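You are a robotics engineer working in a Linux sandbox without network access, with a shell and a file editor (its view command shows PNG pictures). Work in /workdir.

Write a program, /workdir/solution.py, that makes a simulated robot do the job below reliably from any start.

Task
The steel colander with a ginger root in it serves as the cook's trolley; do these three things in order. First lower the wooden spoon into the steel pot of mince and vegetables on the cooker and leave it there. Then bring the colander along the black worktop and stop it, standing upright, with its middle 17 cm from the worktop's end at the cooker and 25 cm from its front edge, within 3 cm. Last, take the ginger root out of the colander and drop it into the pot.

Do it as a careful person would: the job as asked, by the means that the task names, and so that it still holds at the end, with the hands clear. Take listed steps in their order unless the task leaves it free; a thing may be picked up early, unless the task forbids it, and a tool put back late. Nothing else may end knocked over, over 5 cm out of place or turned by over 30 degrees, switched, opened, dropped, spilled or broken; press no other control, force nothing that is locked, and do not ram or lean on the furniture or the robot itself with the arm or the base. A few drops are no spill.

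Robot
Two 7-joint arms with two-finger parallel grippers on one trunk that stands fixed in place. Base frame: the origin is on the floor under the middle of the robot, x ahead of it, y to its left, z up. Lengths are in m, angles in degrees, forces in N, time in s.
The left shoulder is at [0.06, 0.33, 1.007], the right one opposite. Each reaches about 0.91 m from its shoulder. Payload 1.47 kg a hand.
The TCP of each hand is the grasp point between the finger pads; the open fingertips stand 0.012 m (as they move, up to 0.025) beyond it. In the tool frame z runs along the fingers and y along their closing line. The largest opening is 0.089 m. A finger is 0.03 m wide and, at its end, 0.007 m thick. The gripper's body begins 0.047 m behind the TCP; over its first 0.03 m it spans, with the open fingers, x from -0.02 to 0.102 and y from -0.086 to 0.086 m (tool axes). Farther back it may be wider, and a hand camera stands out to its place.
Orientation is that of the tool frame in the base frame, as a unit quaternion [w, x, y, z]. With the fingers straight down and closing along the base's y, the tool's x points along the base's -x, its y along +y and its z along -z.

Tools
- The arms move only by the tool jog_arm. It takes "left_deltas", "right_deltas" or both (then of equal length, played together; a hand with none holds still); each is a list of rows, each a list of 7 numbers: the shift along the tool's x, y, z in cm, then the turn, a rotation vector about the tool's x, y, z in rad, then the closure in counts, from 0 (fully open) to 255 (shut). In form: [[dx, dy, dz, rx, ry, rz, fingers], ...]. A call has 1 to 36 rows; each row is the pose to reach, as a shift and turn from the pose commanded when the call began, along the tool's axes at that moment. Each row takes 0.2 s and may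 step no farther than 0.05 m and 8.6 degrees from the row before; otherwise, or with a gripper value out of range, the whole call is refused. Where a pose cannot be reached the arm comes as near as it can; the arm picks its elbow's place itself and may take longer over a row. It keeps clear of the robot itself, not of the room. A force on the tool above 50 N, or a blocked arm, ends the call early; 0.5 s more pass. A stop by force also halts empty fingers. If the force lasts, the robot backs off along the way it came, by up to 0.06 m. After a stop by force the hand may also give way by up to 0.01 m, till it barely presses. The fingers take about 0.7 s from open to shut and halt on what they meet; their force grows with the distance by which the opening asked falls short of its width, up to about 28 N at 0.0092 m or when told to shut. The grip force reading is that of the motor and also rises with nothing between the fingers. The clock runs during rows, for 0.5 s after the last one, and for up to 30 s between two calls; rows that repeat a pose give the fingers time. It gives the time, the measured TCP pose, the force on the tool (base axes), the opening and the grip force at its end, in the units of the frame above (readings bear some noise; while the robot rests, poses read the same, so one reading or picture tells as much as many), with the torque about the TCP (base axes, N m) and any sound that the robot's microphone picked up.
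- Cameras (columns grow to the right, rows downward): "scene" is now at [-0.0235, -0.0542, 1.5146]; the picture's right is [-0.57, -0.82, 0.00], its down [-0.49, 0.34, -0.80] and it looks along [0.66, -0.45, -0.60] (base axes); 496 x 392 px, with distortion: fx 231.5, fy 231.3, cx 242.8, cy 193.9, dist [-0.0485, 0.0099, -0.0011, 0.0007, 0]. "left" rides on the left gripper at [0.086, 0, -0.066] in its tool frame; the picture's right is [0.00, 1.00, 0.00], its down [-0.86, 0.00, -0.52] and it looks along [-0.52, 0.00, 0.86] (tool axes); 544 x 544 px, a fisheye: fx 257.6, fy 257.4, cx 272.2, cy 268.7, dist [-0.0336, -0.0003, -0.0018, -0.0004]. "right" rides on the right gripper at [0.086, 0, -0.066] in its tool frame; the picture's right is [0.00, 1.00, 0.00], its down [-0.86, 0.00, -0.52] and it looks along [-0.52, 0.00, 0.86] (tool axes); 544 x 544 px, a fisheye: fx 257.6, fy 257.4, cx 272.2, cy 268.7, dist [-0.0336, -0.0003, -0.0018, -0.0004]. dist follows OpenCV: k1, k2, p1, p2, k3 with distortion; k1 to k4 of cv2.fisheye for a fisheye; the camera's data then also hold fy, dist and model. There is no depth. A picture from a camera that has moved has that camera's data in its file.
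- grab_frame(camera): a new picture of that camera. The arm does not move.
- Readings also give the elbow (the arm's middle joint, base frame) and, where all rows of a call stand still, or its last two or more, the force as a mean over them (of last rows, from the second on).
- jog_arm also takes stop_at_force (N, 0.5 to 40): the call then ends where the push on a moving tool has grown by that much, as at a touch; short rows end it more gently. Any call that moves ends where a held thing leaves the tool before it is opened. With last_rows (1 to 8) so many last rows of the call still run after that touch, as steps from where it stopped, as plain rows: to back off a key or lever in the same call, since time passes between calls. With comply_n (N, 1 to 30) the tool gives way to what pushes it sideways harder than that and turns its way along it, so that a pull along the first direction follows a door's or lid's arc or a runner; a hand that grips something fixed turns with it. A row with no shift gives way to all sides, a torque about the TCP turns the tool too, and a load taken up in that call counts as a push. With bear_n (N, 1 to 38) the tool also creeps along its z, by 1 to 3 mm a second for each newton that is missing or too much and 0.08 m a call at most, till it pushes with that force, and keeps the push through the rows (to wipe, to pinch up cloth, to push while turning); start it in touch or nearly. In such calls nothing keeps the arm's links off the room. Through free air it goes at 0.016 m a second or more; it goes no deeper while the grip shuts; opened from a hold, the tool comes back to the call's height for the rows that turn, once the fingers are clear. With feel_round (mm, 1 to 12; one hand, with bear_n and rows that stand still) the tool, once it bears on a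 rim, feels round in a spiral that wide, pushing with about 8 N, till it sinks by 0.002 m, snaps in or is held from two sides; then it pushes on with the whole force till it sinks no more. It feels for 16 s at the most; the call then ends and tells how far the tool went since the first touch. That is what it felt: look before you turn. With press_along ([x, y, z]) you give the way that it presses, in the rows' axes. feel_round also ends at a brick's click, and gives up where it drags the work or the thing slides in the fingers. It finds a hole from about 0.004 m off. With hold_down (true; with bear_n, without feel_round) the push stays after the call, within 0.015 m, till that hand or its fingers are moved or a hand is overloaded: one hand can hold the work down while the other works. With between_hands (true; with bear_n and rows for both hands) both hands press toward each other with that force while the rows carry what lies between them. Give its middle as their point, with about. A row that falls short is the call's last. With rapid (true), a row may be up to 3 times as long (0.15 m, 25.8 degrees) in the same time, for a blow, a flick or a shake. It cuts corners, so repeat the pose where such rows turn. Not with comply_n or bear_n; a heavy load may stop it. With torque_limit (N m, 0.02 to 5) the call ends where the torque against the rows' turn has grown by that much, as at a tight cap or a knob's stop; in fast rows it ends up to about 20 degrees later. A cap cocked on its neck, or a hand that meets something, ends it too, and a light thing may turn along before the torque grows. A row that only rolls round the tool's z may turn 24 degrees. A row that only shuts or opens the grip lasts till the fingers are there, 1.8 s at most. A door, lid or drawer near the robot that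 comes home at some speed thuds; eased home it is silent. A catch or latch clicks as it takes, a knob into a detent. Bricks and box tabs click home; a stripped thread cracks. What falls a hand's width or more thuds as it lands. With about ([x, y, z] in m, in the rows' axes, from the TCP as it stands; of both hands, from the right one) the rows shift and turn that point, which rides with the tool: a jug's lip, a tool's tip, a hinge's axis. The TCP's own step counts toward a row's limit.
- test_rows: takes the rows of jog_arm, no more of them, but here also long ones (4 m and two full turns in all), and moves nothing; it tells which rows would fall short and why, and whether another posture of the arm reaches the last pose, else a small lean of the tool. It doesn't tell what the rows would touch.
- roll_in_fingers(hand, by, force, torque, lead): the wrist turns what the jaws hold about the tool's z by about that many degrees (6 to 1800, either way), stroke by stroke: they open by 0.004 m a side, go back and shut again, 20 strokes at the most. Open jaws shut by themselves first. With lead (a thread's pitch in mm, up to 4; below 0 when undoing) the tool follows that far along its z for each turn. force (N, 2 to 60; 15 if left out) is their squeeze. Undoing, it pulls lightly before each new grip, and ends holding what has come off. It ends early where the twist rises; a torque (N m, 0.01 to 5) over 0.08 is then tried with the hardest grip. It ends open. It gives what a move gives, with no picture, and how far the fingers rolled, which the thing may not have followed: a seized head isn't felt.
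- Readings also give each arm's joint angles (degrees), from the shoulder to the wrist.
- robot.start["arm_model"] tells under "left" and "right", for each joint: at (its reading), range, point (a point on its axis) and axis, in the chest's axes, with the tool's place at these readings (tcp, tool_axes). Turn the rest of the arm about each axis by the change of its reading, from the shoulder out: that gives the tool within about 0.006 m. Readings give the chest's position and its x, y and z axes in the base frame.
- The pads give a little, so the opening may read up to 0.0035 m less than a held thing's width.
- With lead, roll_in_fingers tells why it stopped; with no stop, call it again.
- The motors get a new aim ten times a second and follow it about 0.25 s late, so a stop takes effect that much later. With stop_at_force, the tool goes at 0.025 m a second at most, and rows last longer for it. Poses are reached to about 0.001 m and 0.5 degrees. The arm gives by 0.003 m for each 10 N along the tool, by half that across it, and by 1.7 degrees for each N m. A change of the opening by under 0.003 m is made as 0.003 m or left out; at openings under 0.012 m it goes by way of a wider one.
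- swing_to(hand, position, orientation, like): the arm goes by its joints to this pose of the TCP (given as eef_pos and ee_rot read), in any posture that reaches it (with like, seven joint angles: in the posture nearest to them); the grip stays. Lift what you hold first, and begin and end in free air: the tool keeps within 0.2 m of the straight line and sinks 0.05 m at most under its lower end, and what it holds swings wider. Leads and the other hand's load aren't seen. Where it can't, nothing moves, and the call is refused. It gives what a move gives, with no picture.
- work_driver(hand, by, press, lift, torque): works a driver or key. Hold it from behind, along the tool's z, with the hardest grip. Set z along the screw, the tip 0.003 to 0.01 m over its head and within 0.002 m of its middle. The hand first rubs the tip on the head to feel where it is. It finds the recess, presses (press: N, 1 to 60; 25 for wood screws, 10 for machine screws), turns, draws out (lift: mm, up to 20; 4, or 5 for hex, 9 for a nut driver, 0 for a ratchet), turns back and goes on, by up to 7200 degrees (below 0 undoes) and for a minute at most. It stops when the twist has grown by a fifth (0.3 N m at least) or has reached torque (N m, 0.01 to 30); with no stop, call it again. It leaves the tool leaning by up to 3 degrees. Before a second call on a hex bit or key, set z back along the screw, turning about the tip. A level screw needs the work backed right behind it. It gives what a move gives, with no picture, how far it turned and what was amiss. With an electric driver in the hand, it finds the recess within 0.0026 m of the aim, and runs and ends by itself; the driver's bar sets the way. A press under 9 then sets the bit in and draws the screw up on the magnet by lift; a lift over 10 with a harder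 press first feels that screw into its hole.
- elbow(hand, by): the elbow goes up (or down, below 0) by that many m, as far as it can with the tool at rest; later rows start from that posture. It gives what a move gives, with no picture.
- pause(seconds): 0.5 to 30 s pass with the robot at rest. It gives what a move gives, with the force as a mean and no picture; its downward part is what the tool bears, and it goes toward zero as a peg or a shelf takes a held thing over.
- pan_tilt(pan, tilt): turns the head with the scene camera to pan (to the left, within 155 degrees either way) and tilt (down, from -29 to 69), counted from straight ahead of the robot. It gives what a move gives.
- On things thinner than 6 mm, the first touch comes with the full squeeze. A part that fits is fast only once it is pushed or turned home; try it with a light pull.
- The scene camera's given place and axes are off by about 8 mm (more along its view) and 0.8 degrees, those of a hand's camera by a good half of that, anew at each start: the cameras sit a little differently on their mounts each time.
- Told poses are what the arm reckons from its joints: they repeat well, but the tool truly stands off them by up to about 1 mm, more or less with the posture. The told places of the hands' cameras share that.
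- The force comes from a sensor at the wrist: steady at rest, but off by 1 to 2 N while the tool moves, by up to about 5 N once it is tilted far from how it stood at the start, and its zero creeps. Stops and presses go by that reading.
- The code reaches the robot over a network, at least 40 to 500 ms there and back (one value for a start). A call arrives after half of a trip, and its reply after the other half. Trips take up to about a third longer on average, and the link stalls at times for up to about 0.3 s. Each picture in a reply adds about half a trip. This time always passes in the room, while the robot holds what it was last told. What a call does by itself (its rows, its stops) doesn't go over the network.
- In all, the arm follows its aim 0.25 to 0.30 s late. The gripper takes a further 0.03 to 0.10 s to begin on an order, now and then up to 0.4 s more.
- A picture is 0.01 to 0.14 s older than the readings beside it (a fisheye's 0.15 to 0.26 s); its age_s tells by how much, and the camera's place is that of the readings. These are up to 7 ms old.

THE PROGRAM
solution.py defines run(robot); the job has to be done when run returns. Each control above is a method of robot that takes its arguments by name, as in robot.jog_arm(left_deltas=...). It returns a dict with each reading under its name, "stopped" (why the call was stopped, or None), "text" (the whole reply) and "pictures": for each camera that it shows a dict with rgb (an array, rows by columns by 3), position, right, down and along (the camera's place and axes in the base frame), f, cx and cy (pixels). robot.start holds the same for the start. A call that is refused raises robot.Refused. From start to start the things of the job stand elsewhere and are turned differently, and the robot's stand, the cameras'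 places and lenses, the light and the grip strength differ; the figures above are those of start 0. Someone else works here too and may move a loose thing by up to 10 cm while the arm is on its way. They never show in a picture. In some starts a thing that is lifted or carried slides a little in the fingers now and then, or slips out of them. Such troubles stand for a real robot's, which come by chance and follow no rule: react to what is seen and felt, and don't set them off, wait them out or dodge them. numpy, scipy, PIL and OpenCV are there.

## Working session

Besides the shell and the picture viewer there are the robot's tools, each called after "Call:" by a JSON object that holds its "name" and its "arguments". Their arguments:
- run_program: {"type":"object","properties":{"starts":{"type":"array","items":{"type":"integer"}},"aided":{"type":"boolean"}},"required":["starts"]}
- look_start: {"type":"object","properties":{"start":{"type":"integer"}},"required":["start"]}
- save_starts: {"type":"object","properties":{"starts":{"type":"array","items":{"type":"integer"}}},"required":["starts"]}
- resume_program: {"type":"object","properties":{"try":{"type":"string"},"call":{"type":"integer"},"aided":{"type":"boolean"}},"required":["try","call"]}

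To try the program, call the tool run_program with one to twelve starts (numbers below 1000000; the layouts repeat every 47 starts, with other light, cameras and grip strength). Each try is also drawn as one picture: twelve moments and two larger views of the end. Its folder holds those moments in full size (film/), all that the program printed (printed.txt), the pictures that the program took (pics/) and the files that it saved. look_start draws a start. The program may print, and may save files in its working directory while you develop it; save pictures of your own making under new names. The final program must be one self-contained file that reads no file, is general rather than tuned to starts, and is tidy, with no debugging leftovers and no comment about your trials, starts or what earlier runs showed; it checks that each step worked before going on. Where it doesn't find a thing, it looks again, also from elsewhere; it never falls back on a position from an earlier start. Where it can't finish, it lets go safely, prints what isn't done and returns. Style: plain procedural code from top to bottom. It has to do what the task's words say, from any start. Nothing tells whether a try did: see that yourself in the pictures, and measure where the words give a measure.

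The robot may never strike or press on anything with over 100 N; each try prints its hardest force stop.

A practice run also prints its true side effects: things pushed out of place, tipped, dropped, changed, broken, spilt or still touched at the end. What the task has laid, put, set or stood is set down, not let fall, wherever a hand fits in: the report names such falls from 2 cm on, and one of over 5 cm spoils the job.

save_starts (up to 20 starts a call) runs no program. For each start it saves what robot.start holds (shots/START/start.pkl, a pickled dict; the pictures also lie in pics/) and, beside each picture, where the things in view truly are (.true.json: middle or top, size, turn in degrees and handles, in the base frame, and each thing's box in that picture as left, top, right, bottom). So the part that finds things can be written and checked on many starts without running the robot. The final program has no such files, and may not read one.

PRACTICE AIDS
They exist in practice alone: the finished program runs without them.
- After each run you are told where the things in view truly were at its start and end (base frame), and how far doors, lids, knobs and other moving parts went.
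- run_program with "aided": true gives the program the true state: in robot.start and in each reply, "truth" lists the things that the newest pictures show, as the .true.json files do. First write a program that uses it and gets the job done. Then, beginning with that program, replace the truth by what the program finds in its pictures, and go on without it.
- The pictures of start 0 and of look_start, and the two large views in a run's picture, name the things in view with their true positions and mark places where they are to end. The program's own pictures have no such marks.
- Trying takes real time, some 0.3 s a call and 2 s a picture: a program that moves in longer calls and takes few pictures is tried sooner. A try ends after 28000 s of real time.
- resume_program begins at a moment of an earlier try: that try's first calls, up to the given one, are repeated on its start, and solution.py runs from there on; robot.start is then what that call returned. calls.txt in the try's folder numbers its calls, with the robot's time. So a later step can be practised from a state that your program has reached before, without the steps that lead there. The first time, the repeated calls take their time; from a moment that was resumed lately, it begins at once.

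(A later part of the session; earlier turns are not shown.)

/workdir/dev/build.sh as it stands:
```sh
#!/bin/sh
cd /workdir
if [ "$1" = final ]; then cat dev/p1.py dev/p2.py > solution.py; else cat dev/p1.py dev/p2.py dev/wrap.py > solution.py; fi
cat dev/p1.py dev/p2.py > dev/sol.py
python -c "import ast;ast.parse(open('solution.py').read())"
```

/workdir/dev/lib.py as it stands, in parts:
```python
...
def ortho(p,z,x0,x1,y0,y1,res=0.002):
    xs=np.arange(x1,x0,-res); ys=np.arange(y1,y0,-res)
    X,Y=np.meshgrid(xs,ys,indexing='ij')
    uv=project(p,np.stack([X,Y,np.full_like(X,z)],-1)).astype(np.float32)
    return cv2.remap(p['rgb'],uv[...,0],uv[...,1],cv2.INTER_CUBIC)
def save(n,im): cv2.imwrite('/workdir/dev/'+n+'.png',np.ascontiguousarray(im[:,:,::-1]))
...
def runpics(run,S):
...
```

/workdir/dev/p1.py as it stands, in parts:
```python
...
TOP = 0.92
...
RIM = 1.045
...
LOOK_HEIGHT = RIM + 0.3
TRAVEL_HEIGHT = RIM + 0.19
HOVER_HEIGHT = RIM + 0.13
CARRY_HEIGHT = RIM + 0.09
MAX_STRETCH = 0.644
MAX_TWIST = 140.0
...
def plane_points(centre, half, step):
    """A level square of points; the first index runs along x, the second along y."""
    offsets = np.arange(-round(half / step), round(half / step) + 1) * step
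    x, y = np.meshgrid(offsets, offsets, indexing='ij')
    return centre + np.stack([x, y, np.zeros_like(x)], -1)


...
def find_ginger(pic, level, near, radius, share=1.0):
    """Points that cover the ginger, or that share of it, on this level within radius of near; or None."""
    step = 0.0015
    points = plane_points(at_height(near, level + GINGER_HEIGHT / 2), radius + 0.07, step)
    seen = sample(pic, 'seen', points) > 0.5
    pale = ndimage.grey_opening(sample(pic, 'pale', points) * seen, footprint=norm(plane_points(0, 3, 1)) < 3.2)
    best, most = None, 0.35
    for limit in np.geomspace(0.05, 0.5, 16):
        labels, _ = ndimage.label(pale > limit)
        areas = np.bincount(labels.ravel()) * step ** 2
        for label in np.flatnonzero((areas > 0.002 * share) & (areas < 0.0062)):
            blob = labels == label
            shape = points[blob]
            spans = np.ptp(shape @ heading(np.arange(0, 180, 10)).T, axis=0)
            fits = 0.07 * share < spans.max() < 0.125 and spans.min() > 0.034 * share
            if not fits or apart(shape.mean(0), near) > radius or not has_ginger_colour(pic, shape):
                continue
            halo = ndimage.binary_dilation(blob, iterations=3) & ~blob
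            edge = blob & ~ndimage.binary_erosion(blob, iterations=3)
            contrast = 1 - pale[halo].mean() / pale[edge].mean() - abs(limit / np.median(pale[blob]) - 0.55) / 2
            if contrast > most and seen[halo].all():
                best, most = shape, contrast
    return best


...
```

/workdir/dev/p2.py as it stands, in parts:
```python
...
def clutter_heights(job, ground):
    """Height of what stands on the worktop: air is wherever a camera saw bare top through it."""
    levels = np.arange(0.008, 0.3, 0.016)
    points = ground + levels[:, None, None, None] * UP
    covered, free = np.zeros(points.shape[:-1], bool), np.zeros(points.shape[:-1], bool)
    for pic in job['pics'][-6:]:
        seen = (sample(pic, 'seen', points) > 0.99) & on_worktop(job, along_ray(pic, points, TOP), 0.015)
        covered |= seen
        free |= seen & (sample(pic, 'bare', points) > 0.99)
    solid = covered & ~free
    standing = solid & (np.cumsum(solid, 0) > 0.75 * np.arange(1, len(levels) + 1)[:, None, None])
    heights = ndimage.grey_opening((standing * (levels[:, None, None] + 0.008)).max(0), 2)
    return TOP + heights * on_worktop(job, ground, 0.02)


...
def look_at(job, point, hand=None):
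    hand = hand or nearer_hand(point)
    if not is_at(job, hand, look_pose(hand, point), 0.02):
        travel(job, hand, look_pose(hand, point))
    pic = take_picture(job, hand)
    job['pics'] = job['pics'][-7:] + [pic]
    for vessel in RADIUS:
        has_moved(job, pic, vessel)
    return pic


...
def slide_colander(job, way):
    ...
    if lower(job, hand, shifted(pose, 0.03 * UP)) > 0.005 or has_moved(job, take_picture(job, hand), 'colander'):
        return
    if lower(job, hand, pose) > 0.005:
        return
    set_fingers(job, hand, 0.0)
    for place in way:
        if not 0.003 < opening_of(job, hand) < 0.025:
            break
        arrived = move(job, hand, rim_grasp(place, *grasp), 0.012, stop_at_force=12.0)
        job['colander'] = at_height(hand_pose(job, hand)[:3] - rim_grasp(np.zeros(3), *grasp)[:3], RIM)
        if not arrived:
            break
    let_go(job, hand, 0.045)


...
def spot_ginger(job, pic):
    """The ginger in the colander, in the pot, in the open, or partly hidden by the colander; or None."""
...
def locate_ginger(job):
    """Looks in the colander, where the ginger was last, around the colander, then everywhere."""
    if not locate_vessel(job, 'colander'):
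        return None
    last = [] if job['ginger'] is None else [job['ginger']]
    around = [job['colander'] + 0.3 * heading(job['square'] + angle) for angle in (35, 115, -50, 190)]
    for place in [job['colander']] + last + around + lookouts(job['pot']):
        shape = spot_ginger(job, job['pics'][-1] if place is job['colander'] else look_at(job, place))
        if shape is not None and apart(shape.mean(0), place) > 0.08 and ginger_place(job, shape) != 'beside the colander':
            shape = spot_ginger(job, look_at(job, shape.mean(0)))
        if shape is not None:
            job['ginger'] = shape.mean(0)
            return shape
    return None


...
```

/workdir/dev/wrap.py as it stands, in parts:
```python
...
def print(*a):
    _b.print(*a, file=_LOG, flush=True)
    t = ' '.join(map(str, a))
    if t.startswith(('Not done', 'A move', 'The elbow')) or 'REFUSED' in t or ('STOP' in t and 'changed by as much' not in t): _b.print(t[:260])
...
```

Call:
{"name": "run_program", "arguments": {"starts": [0], "aided": true}}

```text
start 0: the program ran to its end; ended at 326 s after 136 calls; force stops 0; side effects: none; picture: runs/014_start0/film.png
truly, at the start (base frame, m): wooden spoon middle [0.355, -0.393, 0.926], turned 174.0 degrees; steel pot middle [0.704, -0.163, 0.991], turned -150.0 degrees; colander middle [0.33, -0.68, 0.982], turned -90.0 degrees; ginger root middle [0.42, -0.68, 0.934], turned -90.0 degrees; small burner cap middle [0.442, 0.117, 0.919], turned -90.0 degrees; medium burner cap middle [0.442, -0.169, 0.919], turned -90.0 degrees; oven temperature knob middle [0.273, 0.018, 0.828], turned to 0.0 degrees (shut 0.0, open 270.0); pan support middle [0.564, 0.116, 0.918], turned -90.0 degrees; pan support middle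 [0.565, -0.172, 0.918], turned -90.0 degrees; back left burner knob middle [0.273, 0.14, 0.828], turned to 0.0 degrees (shut 0.0, open 170.0); back right burner knob middle [0.273, -0.195, 0.828], turned to 0.0 degrees (shut 0.0, open 170.0)
truly, at the end (base frame, m): wooden spoon middle [0.694, -0.244, 1.031], turned 101.0 degrees; steel pot middle [0.704, -0.163, 0.991], turned -150.0 degrees; colander middle [0.431, -0.52, 0.982], turned -77.0 degrees; ginger root middle [0.752, -0.178, 0.994], turned 15.0 degrees; medium burner cap middle [0.442, -0.169, 0.919], turned -90.0 degrees
truly, parts that move: oven temperature knob turns from 0 (shut) to 270 (open) degrees: 0 at the start, 0 to 0 on the way, 0 at the end; back left burner knob turns from 0 (shut) to 170 (open) degrees: 0 at the start, 0 to 0 on the way, 0 at the end; back right burner knob turns from 0 (shut) to 170 (open) degrees: 0 at the start, 0 to 0 on the way, 0 at the end; front left burner knob turns from 0 (shut) to 170 (open) degrees: 0 at the start, 0 to 0 on the way, 0 at the end; front right burner knob turns from 0 (shut) to 170 (open) degrees: 0 at the start, 0 to 0 on the way, 0 at the end; top drawer slides from 0 (shut) to 475 (open) mm: 0 at the start, 0 to 0 on the way, 0 at the end; second drawer slides from 0 (shut) to 475 (open) mm: 0 at the start, 0 to 0 on the way, 0 at the end; cooker switch turns from -9 (shut) to 9 (open) degrees: 9 at the start, 9 to 9 on the way, 9 at the end
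```

```bash
cd /workdir; cp dev/p1.py dev/p1_v2.py; cp dev/p2.py dev/p2_v2.py; sed -E 's/ J\[[^]]*\]//' runs/014_start0/log.txt | cut -c1-190 | grep -v "find_handles" | grep -v "^#.*\(rise<\|travel<look_at\|PIC\)" | head -230
```

```text
#1 t4 park<survey<run l [0.336, 0.181, 1.268] [-87, 16, 0] el1.29 F[0.2, -0.1, 0.0] w0.0888 
     TRUE wooden spoon [0.355, -0.393, 0.926] 174.0 0 [0.92, 0.932]
     TRUE steel pot [0.704, -0.163, 0.991] -150.0 0 [0.938, 1.045]
     TRUE colander [0.33, -0.68, 0.982] -90.0 0 [0.92, 1.045]
     TRUE ginger root [0.42, -0.68, 0.934] -90.0 0 [0.92, 0.948]
#2 t8 park<survey<run l [0.349, 0.37, 1.3] [0, 31, 0] el1.25 F[0.1, 0.1, 0.0] w0.0888 
#3 t9 raise_elbow<park<survey r [0.258, -0.295, 1.294] [180, 0, 0] el1.28 F[0.2, 0.1, 0.6] w0.0888 
#4 t13 park<survey<run r [0.306, -0.334, 1.297] [87, 16, 0] el1.29 F[0.0, 0.3, -0.7] w0.0888 
#5 t17 park<survey<run r [0.349, -0.37, 1.3] [0, 31, 0] el1.25 F[-0.3, -1.3, -0.2] w0.0888 
  > find_vessel pot any ([0.697, -0.157, 1.045], 0.603)
  > find_vessel pot any ([0.706, -0.166, 1.045], 0.558)
  > find_vessel colander any ([0.449, -0.036, 1.045], 0.356)
  > find_vessel colander any ([0.332, -0.681, 1.045], 0.774)
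  > find_vessel pot near 14mm ([0.705, -0.169, 1.045], 0.606)
  > find_vessel pot any ([0.705, -0.169, 1.045], 0.606)
  > find_vessel pot near 3mm ([0.702, -0.17, 1.045], 0.523)
  > find_vessel colander near 4mm ([0.328, -0.682, 1.045], 0.682)
  > find_vessel colander any ([0.327, -0.682, 1.045], 0.682)
  > find_worktop ([0.178, -0.35, 0.92], 0.000) (2.2s)
Done: finding the pot, the colander and the worktop
  > find_vessel pot near 3mm ([0.704, -0.166, 1.045], 0.560)
  > find_vessel colander near 4mm ([0.331, -0.68, 1.045], 0.783)
  > spot_spoon ([0.203, -0.379, 0.926, 353.716, 0.0], 0.544) (1.8s)
  > find_vessel pot near 3mm ([0.705, -0.166, 1.045], 0.545)
  > find_vessel colander near 6mm ([0.331, -0.678, 1.045], 0.704)
  > triangulate_spoon ([0.202, -0.377, 0.94, -6.553, -2.248], 0.571) (1.3s)
  > locate_spoon [0.203, -0.379, 0.926, -6.207, 0.0] (5.1s)
  > plan_spoon (right, [0.15, 0.0, 0.0]) (1.5s)
#16 t47 raise_elbow<travel<take_spoon r [0.358, -0.291, 1.244] [7, 31, 0] el1.23 F[-0.7, -1.5, -0.6] w0.0888 
#17 t49 travel<take_spoon<spoon_into_pot r [0.352, -0.396, 1.235] [-6, 0, 0] el1.29 F[-0.5, -0.2, -0.3] w0.0500 
#18 t51 travel<take_spoon<spoon_into_pot r [0.352, -0.395, 1.175] [-6, 0, 0] el1.29 F[-0.3, 0.2, 0.5] w0.0500 
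  > find_vessel colander near 6mm ([0.332, -0.679, 1.045], 0.724)
#20 t58 lower<take_spoon<spoon_into_pot r [0.351, -0.396, 1.026] [-7, 0, 0] el1.27 F[0.2, 0.2, 0.0] w0.0500 
  > lower 0.000 (0.0s)
  > refine ([0.193, -0.378, 0.926, -6.294, 0.0], 0.721) shift 10
  > spoon_still_there [0.193, -0.378, 0.926, -6.294, 0.0] (0.2s)
#22 t63 lower<take_spoon<spoon_into_pot r [0.341, -0.395, 0.943] [-6, 0, 0] el1.28 F[-0.1, 0.2, 0.3] w0.0500 STOP stopped in row 11 (right hand): the force on the tool changed by as much as 
  > lower 0.003 (0.0s)
#23 t64 take_spoon<spoon_into_pot<run r [0.341, -0.395, 0.945] [-6, 0, 0] el1.27 F[-0.2, 0.1, -0.1] w0.0500 
  > refine ([0.197, -0.378, 0.926, -6.488, 0.0], 0.828) shift 4
  > spoon_still_there [0.197, -0.378, 0.926, -6.488, 0.0] (0.2s)
#25 t66 set_fingers<take_spoon<spoon_into_pot r [0.341, -0.395, 0.945] [-6, 0, 0] el1.27 F[0.6, 0.4, 2.4] w0.0181 
     TRUE wooden spoon [0.355, -0.396, 0.926] 174.0 0 [0.92, 0.932]
     TRUE wooden spoon [0.355, -0.396, 1.115] 174.0 0 [1.109, 1.121]
#27 t73 lower_spoon<spoon_into_pot<run r [0.538, -0.43, 1.136] [-80, 0, 10] el1.30 F[-0.1, -0.4, -0.4] w0.0181 
     TRUE wooden spoon [0.544, -0.441, 1.116] 100.0 11 [1.106, 1.126]
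#28 t76 lower_spoon<spoon_into_pot<run r [0.69, -0.251, 1.113] [-79, 0, 10] el1.24 F[0.1, -0.5, -0.1] w0.0181 
     TRUE wooden spoon [0.697, -0.262, 1.093] 101.0 10 [1.084, 1.103]
  > find_vessel pot near 6mm ([0.7, -0.165, 1.045], 0.585)
  > is_in_place True (0.6s)
#30 t79 lower_spoon<spoon_into_pot<run r [0.687, -0.229, 1.072] [-79, 26, 9] el1.24 F[-0.4, -1.3, 1.0] w0.0181 
     TRUE wooden spoon [0.694, -0.247, 1.061] 100.0 28 [0.983, 1.139]
#31 t82 lower<lower_spoon<spoon_into_pot r [0.687, -0.23, 1.044] [-80, 26, 10] el1.25 F[-0.5, -1.2, 1.5] w0.0181 STOP stopped in row 6 (right hand): the force on the tool changed by as much 
     TRUE wooden spoon [0.695, -0.247, 1.032] 101.0 26 [0.957, 1.107]
  > lower 0.022 (0.0s)
#32 t83 set_fingers<lower_spoon<spoon_into_pot r [0.688, -0.229, 1.044] [-80, 26, 10] el1.25 F[-0.3, -1.4, 1.0] w0.0323 
     TRUE wooden spoon [0.694, -0.246, 1.032] 101.0 26 [0.959, 1.106]
#33 t85 lower_spoon<spoon_into_pot<run r [0.687, -0.229, 1.087] [-80, 26, 10] el1.25 F[-0.4, -1.2, 1.0] w0.0323 
     TRUE wooden spoon [0.694, -0.245, 1.032] 101.0 26 [0.959, 1.105]
#34 t87 lower_spoon<spoon_into_pot<run r [0.691, -0.251, 1.154] [-79, 0, 10] el1.22 F[0.0, -0.2, -0.3] w0.0323 
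  > find_vessel pot near 6mm ([0.704, -0.169, 1.045], 0.549)
  > find_vessel colander near 9mm ([0.332, -0.689, 1.045], 0.318)
  > spot_spoon ([0.662, -0.12, 1.021, 284.73, 0.0], 0.399) (1.6s)
  > find_vessel pot near 8mm ([0.707, -0.168, 1.045], 0.517)
  > find_vessel colander near 6mm ([0.332, -0.678, 1.045], 0.675)
  > triangulate_spoon ([0.666, -0.107, 0.97, -78.706, 23.928], 0.451) (1.1s)
  > locate_spoon [0.666, -0.107, 0.97, -78.706, 23.928] (4.2s)
Done: lowering the spoon into the pot
  > find_vessel pot near 6mm ([0.704, -0.17, 1.045], 0.432)
  > find_vessel colander near 1mm ([0.328, -0.682, 1.045], 0.670)
  > find_vessel colander any ([0.328, -0.682, 1.045], 0.670)
  > spot_ginger None (0.3s)
  > find_vessel pot near 4mm ([0.703, -0.168, 1.045], 0.506)
  > find_vessel colander near 4mm ([0.332, -0.682, 1.045], 0.628)
  > spot_ginger None (0.4s)
  > find_vessel pot near 3mm ([0.702, -0.167, 1.045], 0.570)
  > find_vessel colander near 1mm ([0.328, -0.682, 1.045], 0.808)
  > spot_ginger None (0.2s)
  > find_vessel colander near 35mm ([0.32, -0.716, 1.045], 0.302)
  > spot_ginger arr(1096, 3) mean [0.423, -0.698, 0.934] (0.3s)
The ginger is not in the colander yet.
  > plan_slide ([0.288, -0.482, 0.92]) (1.7s)
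#48 t120 travel<slide_colander<load_colander r [0.401, -0.596, 1.233] [-40, 0, 0] el1.30 F[0.0, -0.6, 0.2] w0.0504 
#49 t122 travel<slide_colander<load_colander r [0.4, -0.596, 1.144] [-40, 0, 0] el1.30 F[0.1, -0.2, 0.4] w0.0504 
  > find_vessel colander near 3mm ([0.33, -0.682, 1.045], 0.658)
  > is_in_place True (0.4s)
#51 t126 lower<slide_colander<load_colander r [0.403, -0.597, 1.082] [-40, 0, 0] el1.30 F[0.1, -0.4, 0.5] w0.0504 
  > lower -0.001 (0.0s)
  > find_vessel colander near 1mm ([0.33, -0.684, 1.045], 0.583)
#53 t129 lower<slide_colander<load_colander r [0.403, -0.596, 1.053] [-40, 0, 0] el1.30 F[0.5, -0.3, 0.1] w0.0504 
  > lower 0.000 (0.0s)
#54 t131 set_fingers<slide_colander<load_colander r [0.403, -0.596, 1.054] [-40, 0, -1] el1.30 F[-0.2, 0.2, 1.0] w0.0137 
     TRUE colander [0.332, -0.682, 0.983] -88.0 0 [0.919, 1.046]
     TRUE ginger root [0.423, -0.68, 0.934] -89.0 0 [0.92, 0.948]
#55 t140 slide_colander<load_colander<run r [0.361, -0.397, 1.056] [-40, 0, -1] el1.28 F[0.7, -2.7, 5.2] w0.0132 
     TRUE colander [0.291, -0.485, 0.983] -87.0 1 [0.919, 1.047]
#56 t142 set_fingers<let_go<slide_colander r [0.36, -0.396, 1.056] [-39, 0, -1] el1.28 F[0.3, -0.3, 0.1] w0.0451 
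     TRUE colander [0.291, -0.484, 0.982] -87.0 0 [0.92, 1.045]
  > find_vessel pot near 3mm ([0.702, -0.167, 1.045], 0.584)
  > find_vessel colander near 5mm ([0.29, -0.488, 1.045], 0.666)
  > find_vessel colander any ([0.29, -0.488, 1.045], 0.666)
  > spot_ginger arr(2080, 3) mean [0.421, -0.688, 0.934] (0.3s)
  > find_vessel pot near 4mm ([0.703, -0.168, 1.045], 0.541)
  > find_vessel colander near 2mm ([0.289, -0.49, 1.045], 0.743)
  > spot_ginger arr(1924, 3) mean [0.419, -0.688, 0.934] (0.4s)
The ginger is not in the colander yet.
  > find_vessel pot near 141mm ([0.581, -0.241, 1.045], 0.303)
  > find_vessel colander near 4mm ([0.287, -0.49, 1.045], 0.542)
  > plan_ginger (right, [0.419, -0.685, 0.943, 285.0, 6.0, 0.0], 0.070) (0.9s)
#65 t158 travel<take_ginger<move_ginger r [0.42, -0.686, 1.234] [-75, 6, 0] el1.28 F[0.2, -0.7, 0.6] w0.0888 
#66 t160 travel<take_ginger<move_ginger r [0.418, -0.684, 1.175] [-75, 6, 0] el1.30 F[-0.2, -0.4, 0.6] w0.0888 
  > find_ginger arr(1685, 3) mean [0.417, -0.686, 0.934]
  > find_vessel colander near 3mm ([0.288, -0.49, 1.045], 0.606)
#68 t165 lower<take_ginger<move_ginger r [0.418, -0.686, 1.085] [-75, 6, 0] el1.30 F[0.2, -0.6, 0.6] w0.0888 
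  > lower 0.000 (0.0s)
  > find_ginger arr(1650, 3) mean [0.417, -0.686, 0.934]
#70 t167 take_ginger<move_ginger<load_colander r [0.418, -0.683, 1.074] [-75, 6, 0] el1.30 F[0.3, -0.8, 0.5] w0.0888 
#71 t173 lower<take_ginger<move_ginger r [0.418, -0.685, 0.943] [-75, 6, 0] el1.29 F[0.1, -0.8, 0.7] w0.0888 
  > lower 0.000 (0.0s)
#72 t176 set_fingers<take_ginger<move_ginger r [0.418, -0.685, 0.944] [-75, 6, 0] el1.29 F[-0.1, -0.7, 3.2] w0.0651 
     TRUE ginger root [0.419, -0.681, 0.934] -90.0 0 [0.92, 0.948]
     TRUE ginger root [0.419, -0.68, 1.125] -90.0 0 [1.111, 1.139]
  > pose_in_colander [0.292, -0.485, 0.963, 260.0, 6.0, 0.0] (0.2s)
#74 t181 move_ginger<load_colander<run r [0.292, -0.485, 1.135] [-100, 6, 0] el1.27 F[0.1, -0.5, -0.2] w0.0651 
     TRUE ginger root [0.294, -0.482, 1.125] -115.0 0 [1.111, 1.14]
     TRUE ginger root [0.295, -0.482, 1.125] -115.0 0 [1.111, 1.14]
  > find_vessel colander near 3mm ([0.287, -0.488, 1.045], 0.498)
  > is_in_place True (0.2s)
#76 t190 lower<move_ginger<load_colander r [0.293, -0.486, 0.966] [-100, 6, 0] el1.26 F[0.5, -0.6, 0.6] w0.0651 STOP stopped in row 20 (right hand): the force on the tool changed by as much 
     TRUE ginger root [0.295, -0.483, 0.956] -115.0 0 [0.942, 0.97]
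  > lower 0.018 (0.0s)
#77 t191 set_fingers<let_go<move_ginger r [0.293, -0.486, 0.966] [-100, 6, 0] el1.26 F[0.0, -0.3, 0.6] w0.0888 
  > find_vessel pot near 2mm ([0.702, -0.166, 1.045], 0.582)
  > find_vessel colander near 3mm ([0.29, -0.488, 1.045], 0.670)
  > find_vessel colander any ([0.29, -0.487, 1.045], 0.670)
  > spot_ginger arr(1762, 3) mean [0.29, -0.489, 0.954] (0.1s)
Done: having the ginger in the colander
  > find_vessel pot near 3mm ([0.702, -0.167, 1.045], 0.580)
  > find_vessel colander near 1mm ([0.29, -0.488, 1.045], 0.670)
  > find_vessel colander any ([0.29, -0.487, 1.045], 0.669)
  > off_goal 0.141 (0.0s)
  > plan_slide ([0.39, -0.567, 0.92], [0.428, -0.52, 0.92]) (1.7s)
#83 t207 travel<slide_colander<colander_to_goal r [0.402, -0.508, 1.235] [-100, 0, 0] el1.30 F[-0.1, -0.5, 0.1] w0.0500 
#84 t209 travel<slide_colander<colander_to_goal r [0.401, -0.506, 1.143] [-100, 0, 0] el1.30 F[-0.1, -0.3, 0.0] w0.0500 
  > find_vessel colander near 2mm ([0.288, -0.488, 1.045], 0.664)
  > is_in_place True (0.2s)
#86 t213 lower<slide_colander<colander_to_goal r [0.4, -0.508, 1.083] [-100, 0, 0] el1.30 F[-0.1, -0.3, 0.1] w0.0500 
  > lower 0.000 (0.0s)
  > find_vessel colander near 1mm ([0.288, -0.487, 1.045], 0.577)
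#88 t216 lower<slide_colander<colander_to_goal r [0.4, -0.508, 1.053] [-100, 0, 0] el1.30 F[-0.2, -0.6, 0.2] w0.0500 
  > lower 0.000 (0.0s)
#89 t217 set_fingers<slide_colander<colander_to_goal r [0.4, -0.508, 1.053] [-100, 0, -1] el1.30 F[-0.2, -0.1, 0.9] w0.0124 
     TRUE colander [0.289, -0.491, 0.983] -83.0 0 [0.92, 1.045]
     TRUE ginger root [0.292, -0.495, 0.956] -106.0 0 [0.942, 0.97]
#90 t223 slide_colander<colander_to_goal<run r [0.501, -0.586, 1.056] [-100, 0, 0] el1.29 F[-1.8, 1.6, 3.6] w0.0115 
     TRUE colander [0.391, -0.569, 0.983] -82.0 0 [0.92, 1.045]
     TRUE ginger root [0.386, -0.572, 0.956] -107.0 0 [0.942, 0.97]
#91 t226 slide_colander<colander_to_goal<run r [0.539, -0.542, 1.056] [-99, 0, 1] el1.29 F[-1.8, -3.2, 6.9] w0.0115 
     TRUE colander [0.428, -0.53, 0.983] -79.0 0 [0.919, 1.046]
     TRUE ginger root [0.419, -0.533, 0.957] -103.0 0 [0.942, 0.971]
#92 t229 set_fingers<let_go<slide_colander r [0.539, -0.542, 1.056] [-99, 0, 0] el1.29 F[-0.1, -0.4, 0.4] w0.0447 
     TRUE colander [0.428, -0.53, 0.982] -79.0 0 [0.92, 1.045]
     TRUE ginger root [0.419, -0.533, 0.956] -103.0 0 [0.942, 0.97]
  > find_vessel pot near 4mm ([0.703, -0.168, 1.045], 0.564)
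  > find_vessel colander near 11mm ([0.426, -0.533, 1.045], 0.692)
  > find_vessel colander any ([0.425, -0.533, 1.045], 0.691)
  > off_goal 0.013 (0.0s)
  > plan_slide ([0.428, -0.52, 0.92]) (1.6s)
#97 t242 travel<slide_colander<colander_to_goal r [0.481, -0.434, 1.236] [-30, 0, 0] el1.30 F[0.1, -0.6, 0.0] w0.0500 
#98 t244 travel<slide_colander<colander_to_goal r [0.481, -0.435, 1.142] [-30, 0, 0] el1.30 F[0.1, -0.3, 0.2] w0.0500 
  > find_vessel colander near 3mm ([0.428, -0.533, 1.045], 0.638)
  > is_in_place True (0.5s)
#100 t248 lower<slide_colander<colander_to_goal r [0.486, -0.435, 1.082] [-30, 0, 0] el1.30 F[0.2, -0.2, 0.3] w0.0500 
  > lower -0.000 (0.0s)
  > find_vessel colander near 1mm ([0.428, -0.534, 1.045], 0.548)
#102 t251 lower<slide_colander<colander_to_goal r [0.484, -0.435, 1.053] [-30, 0, 0] el1.30 F[0.3, -0.4, 0.4] w0.0500 
  > lower 0.000 (0.0s)
#103 t252 set_fingers<slide_colander<colander_to_goal r [0.484, -0.435, 1.054] [-30, 0, 0] el1.30 F[-1.3, -0.3, 1.1] w0.0137 
     TRUE colander [0.429, -0.532, 0.983] -78.0 0 [0.92, 1.045]
     TRUE ginger root [0.42, -0.535, 0.956] -102.0 0 [0.942, 0.97]
#104 t254 slide_colander<colander_to_goal<run r [0.484, -0.421, 1.054] [-29, 0, -1] el1.30 F[1.2, -2.0, 2.7] w0.0137 
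     TRUE colander [0.431, -0.52, 0.982] -77.0 0 [0.92, 1.045]
     TRUE ginger root [0.422, -0.525, 0.956] -100.0 0 [0.942, 0.97]
#105 t256 set_fingers<let_go<slide_colander r [0.484, -0.421, 1.052] [-30, 0, 1] el1.30 F[0.1, -0.2, 0.3] w0.0447 
  > find_vessel pot near 3mm ([0.702, -0.167, 1.045], 0.565)
  > find_vessel colander near 4mm ([0.429, -0.523, 1.045], 0.677)
  > find_vessel colander any ([0.429, -0.523, 1.045], 0.676)
  > off_goal 0.003 (0.0s)
Done: bringing the colander to its place
  > find_vessel pot near 3mm ([0.702, -0.167, 1.045], 0.577)
  > find_vessel colander near 1mm ([0.429, -0.524, 1.045], 0.679)
  > find_vessel colander any ([0.429, -0.524, 1.045], 0.679)
  > spot_ginger arr(1616, 3) mean [0.419, -0.533, 0.954] (0.0s)
  > off_goal 0.004 (0.0s)
  > plan_ginger (right, [0.42, -0.531, 0.966, 260.0, 12.0, 0.0], 0.065) (0.2s)
#111 t268 travel<take_ginger<move_ginger r [0.42, -0.53, 1.235] [-100, 12, 0] el1.30 F[-0.1, -0.5, 0.8] w0.0888 
#112 t269 travel<take_ginger<move_ginger r [0.419, -0.53, 1.175] [-100, 12, 0] el1.30 F[-0.1, -0.4, 1.0] w0.0888 
  > find_ginger arr(1618, 3) mean [0.415, -0.53, 0.954]
  > find_vessel colander near 4mm ([0.425, -0.524, 1.045], 0.618)
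#114 t274 lower<take_ginger<move_ginger r [0.42, -0.531, 1.086] [-100, 12, 0] el1.30 F[-0.1, -0.4, 1.3] w0.0888 
  > lower 0.001 (0.0s)
  > find_ginger arr(1644, 3) mean [0.416, -0.53, 0.954]
  > find_vessel colander near 3mm ([0.426, -0.524, 1.045], 0.595)
#116 t276 take_ginger<move_ginger<ginger_into_pot r [0.417, -0.528, 1.074] [-100, 12, 0] el1.30 F[0.1, -0.7, 1.1] w0.0888 
#117 t282 lower<take_ginger<move_ginger r [0.418, -0.528, 0.966] [-100, 12, 0] el1.30 F[-0.1, -0.5, 1.0] w0.0888 
  > lower 0.000 (0.0s)
#118 t283 set_fingers<take_ginger<move_ginger r [0.417, -0.527, 0.966] [-100, 12, 0] el1.30 F[0.2, -0.8, 1.2] w0.0659 
     TRUE ginger root [0.419, -0.525, 0.956] -100.0 0 [0.942, 0.97]
     TRUE ginger root [0.42, -0.525, 1.125] -100.0 0 [1.111, 1.139]
  > pose_in_pot [0.752, -0.182, 1.02, 14.456, 27.0, 0.0] (0.5s)
#120 t291 move_ginger<ginger_into_pot<run r [0.753, -0.182, 1.134] [14, 27, 0] el1.23 F[-0.3, -1.4, -0.7] w0.0659 
     TRUE ginger root [0.754, -0.18, 1.125] 14.0 15 [1.099, 1.151]
     TRUE ginger root [0.754, -0.18, 1.125] 14.0 15 [1.099, 1.15]
  > find_vessel pot near 7mm ([0.697, -0.171, 1.045], 0.781)
  > is_in_place True (0.5s)
#122 t298 lower<move_ginger<ginger_into_pot r [0.752, -0.182, 1.019] [14, 27, 0] el1.24 F[-0.1, -1.4, -0.8] w0.0659 
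     TRUE wooden spoon [0.694, -0.244, 1.032] 101.0 25 [0.959, 1.105]
     TRUE ginger root [0.753, -0.18, 1.01] 14.0 15 [0.984, 1.036]
  > lower -0.000 (0.0s)
#123 t299 set_fingers<let_go<move_ginger r [0.752, -0.182, 1.02] [15, 27, 0] el1.24 F[0.2, -1.4, -0.2] w0.0884 
     TRUE ginger root [0.752, -0.178, 0.994] 15.0 2 [0.978, 1.01]
     TRUE wooden spoon [0.694, -0.244, 1.031] 101.0 25 [0.958, 1.104]
  > find_vessel pot near 6mm ([0.702, -0.167, 1.045], 0.555)
  > find_vessel colander near 0mm ([0.429, -0.524, 1.045], 0.679)
  > find_vessel colander any ([0.429, -0.524, 1.045], 0.678)
  > spot_ginger None (0.3s)
  > find_vessel pot near 8mm ([0.705, -0.169, 1.045], 0.585)
  > find_vessel colander near 137mm ([0.512, -0.415, 1.045], 0.292)
  > spot_ginger arr(1815, 3) mean [0.759, -0.181, 0.989] (0.1s)
Done: dropping the ginger into the pot
```

View /workdir/runs/014_start0/film.png

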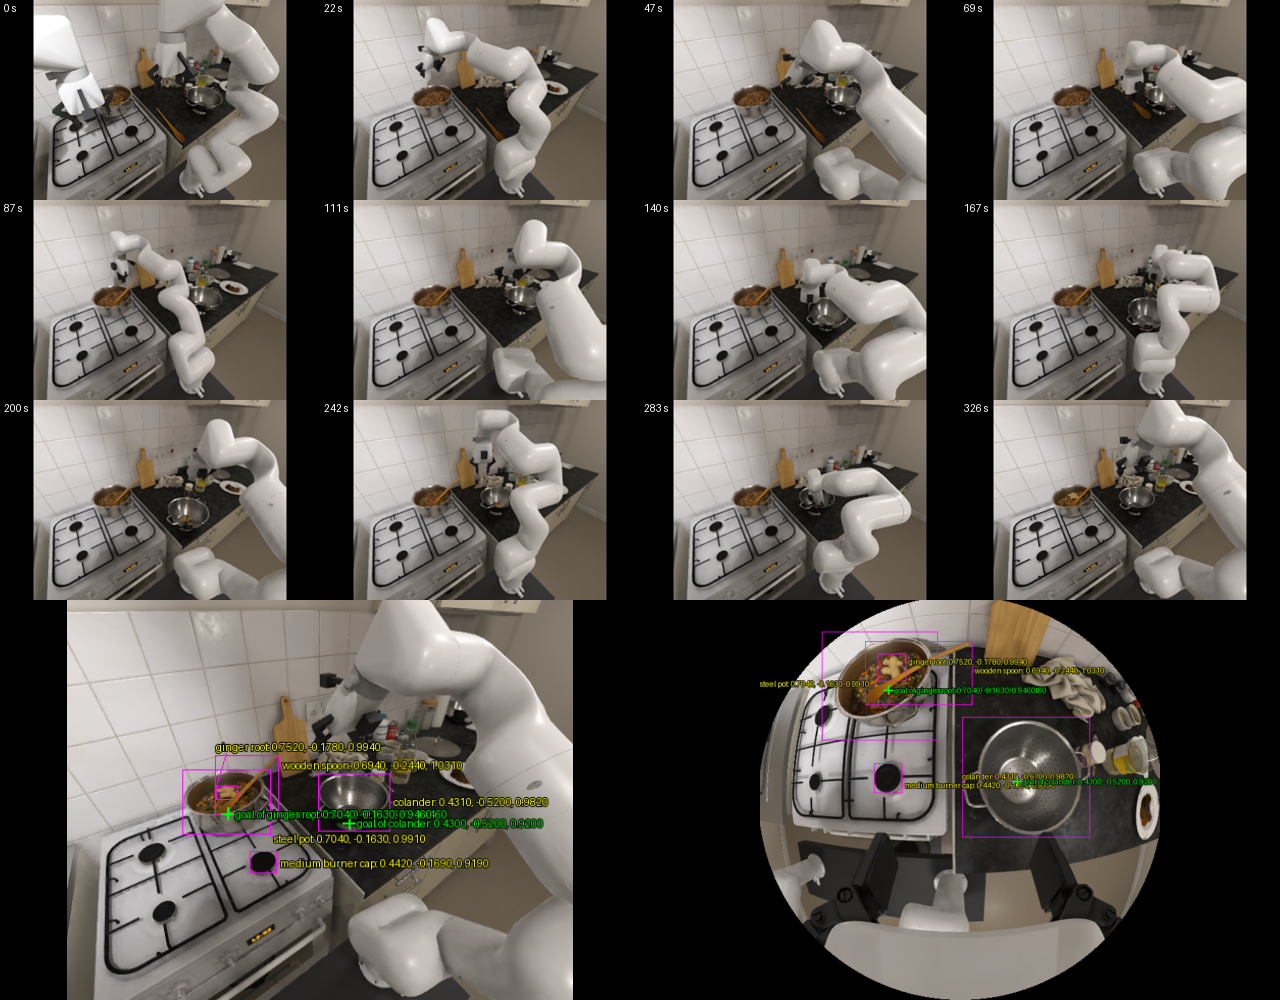

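```bash
cd /workdir; grep PIC runs/014_start0/log.txt | sed -n 12,22p; cd dev; python - <<'EOF'
import sol as S
from lib import *
P=runpics('014_start0',S)
ims=[ortho(P[i],.934,.2,.6,-.9,-.46,.0014) for i in (13,14,15)]
for i in (13,14,15): print(P[i]['position'])
save('v',np.hstack(ims))
EOF
```

```text
#39 PIC 11 right look_at<locate_spoon<spoon_into_pot
#41 PIC 12 right look_at<locate_vessel<locate_ginger
#43 PIC 13 right look_at<locate_ginger<load_colander
#45 PIC 14 right look_at<locate_ginger<load_colander
#47 PIC 15 right look_at<locate_ginger<load_colander
#50 PIC 16 right is_in_place<slide_colander<load_colander
#52 PIC 17 right slide_colander<load_colander<run
#60 PIC 18 right look_at<locate_vessel<locate_ginger
#62 PIC 19 right look_at<locate_ginger<load_colander
#64 PIC 20 right look_at<plan_ginger<move_ginger
#67 PIC 21 right take_ginger<move_ginger<load_colander
[ 0.5369 -0.496   1.3455]
[ 0.3534 -0.4997  1.3451]
[ 0.4949 -0.8827  1.3446]
```

View /workdir/dev/v.png

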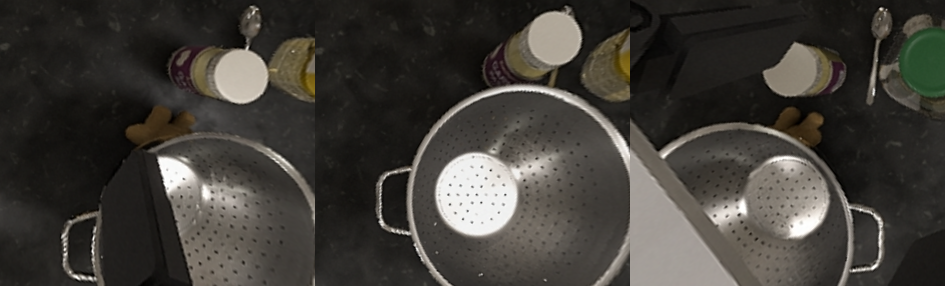

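```bash
cd /workdir/dev; python - <<'EOF'
s=open('p1.py').read()
s=s.replace("if contrast > most and seen[halo].all():","if contrast > most and (share < 1 or seen[halo].all()):")
s=s.replace("TRAVEL_HEIGHT = RIM + 0.19\nHOVER_HEIGHT = RIM + 0.13\nCARRY_HEIGHT = RIM + 0.09\n","TRAVEL_HEIGHT = RIM + 0.2\nCARRY_HEIGHT = RIM + 0.115\n")
open('p1.py','w').write(s)
s=open('p2.py').read()
s=s.replace("HOVER_HEIGHT","CARRY_HEIGHT").replace("stop_at_force=12.0","stop_at_force=15.0").replace("(35, 115, -50, 190)","(40, -40, 0, 110, -110, 180)")
open('p2.py','w').write(s)
EOF
sh build.sh; python - <<'EOF'
import sol as S
from sol import *
from lib import runpics,save,ortho
P=runpics('014_start0',S)
L=[p for p in P if 'look_at' in p['meta']['who']]
idx=[i for i,p in enumerate(L) if 'colander_to_goal' in p['meta']['who'] or p['meta']['n']==82]
print([(p['meta']['n'],np.round(p['position'][:2],2).tolist()) for p in L])
k=[i for i,p in enumerate(L) if p['meta']['n']<=82][-1]
job=dict(corner=np.array([.178,-.35,.92]),square=0.,pics=L[:k+1],colander=np.array([.29,-.487,1.045]))
g=plane_points(np.array([.45,-.6,.92]),.33,.005)
ims=[]
for pics in (L[:k+1],[L[i] for i in (2,k-6,k-4,k-3,k-2,k)]):
    job['pics']=pics; h=clutter_heights(job,g)-TOP
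    ims.append(cv2.resize(cv2.applyColorMap(np.uint8(np.clip(h/.2,0,1)*255)[::-1,::-1],cv2.COLORMAP_TURBO)[:,:,::-1],(400,400),interpolation=0))
ims.append(cv2.resize(ortho(L[k],.92,.12,.78,-.93,-.27),(400,400)))
save('v',np.hstack(ims))
print(spot_ginger(dict(colander=np.array([.328,-.682,1.045]),pot=np.array([.7,-.167,1.045])),P[13]).mean(0))
EOF
```

```text
[(9, [0.66, -0.17]), (11, [0.31, -0.65]), (13, [0.39, -0.4]), (15, [0.4, -0.29]), (37, [0.65, -0.26]), (39, [0.49, -0.29]), (41, [0.3, -0.65]), (43, [0.54, -0.5]), (45, [0.35, -0.5]), (47, [0.49, -0.88]), (60, [0.34, -0.52]), (62, [0.39, -0.66]), (64, [0.3, -0.72]), (81, [0.34, -0.53]), (82, [0.34, -0.53]), (96, [0.39, -0.5]), (109, [0.39, -0.5]), (110, [0.39, -0.5]), (127, [0.39, -0.5]), (129, [0.66, -0.18]), (130, [0.66, -0.18]), (132, [0.5, -0.22]), (135, [0.39, -0.51])]
[ 0.42447045 -0.68694563  0.934     ]
```

View /workdir/dev/v.png

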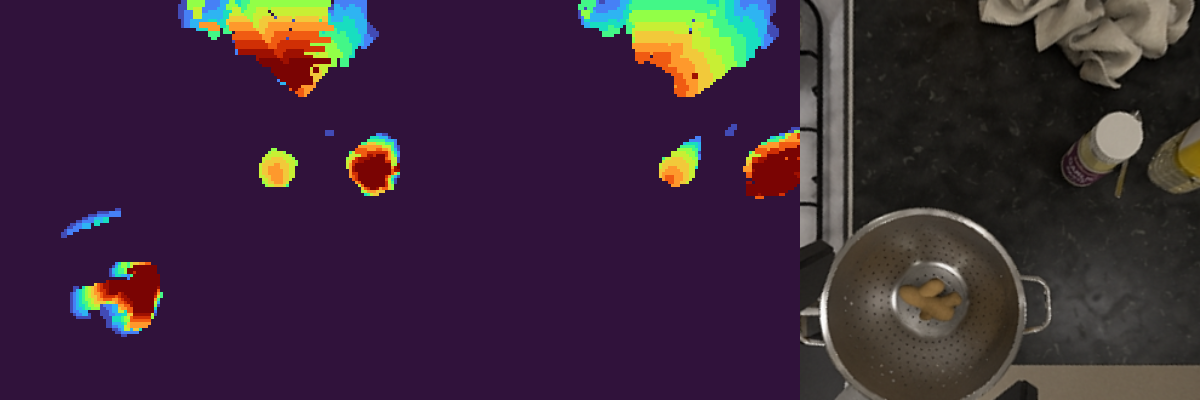

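```bash
cd /workdir/dev; sed -i "s/for pic in job\['pics'\]\[-6:\]:/for pic in job['pics']:/; s/job\['pics'\] = job\['pics'\]\[-7:\] + \[pic\]/job['pics'] = job['pics'][-11:] + [pic]/" p2.py; grep -n "job\['pics'\]" p2.py; sh build.sh
```

```text
20:    for pic in job['pics']:
248:    job['pics'] = job['pics'][-11:] + [pic]
283:    job['pics'] = [take_picture(job, hand) for hand in SHOULDER]
285:        job[vessel] = max((find_vessel(pic, vessel) for pic in job['pics']), key=lambda fit: fit[1])[0]
289:        worktop = find_worktop(job['pics'], job['colander'])
452:        flat, score = max((find_spoon(pic, TOP) for pic in job['pics']), key=lambda fit: fit[1])
590:        shape = spot_ginger(job, job['pics'][-1] if place is job['colander'] else look_at(job, place))
```

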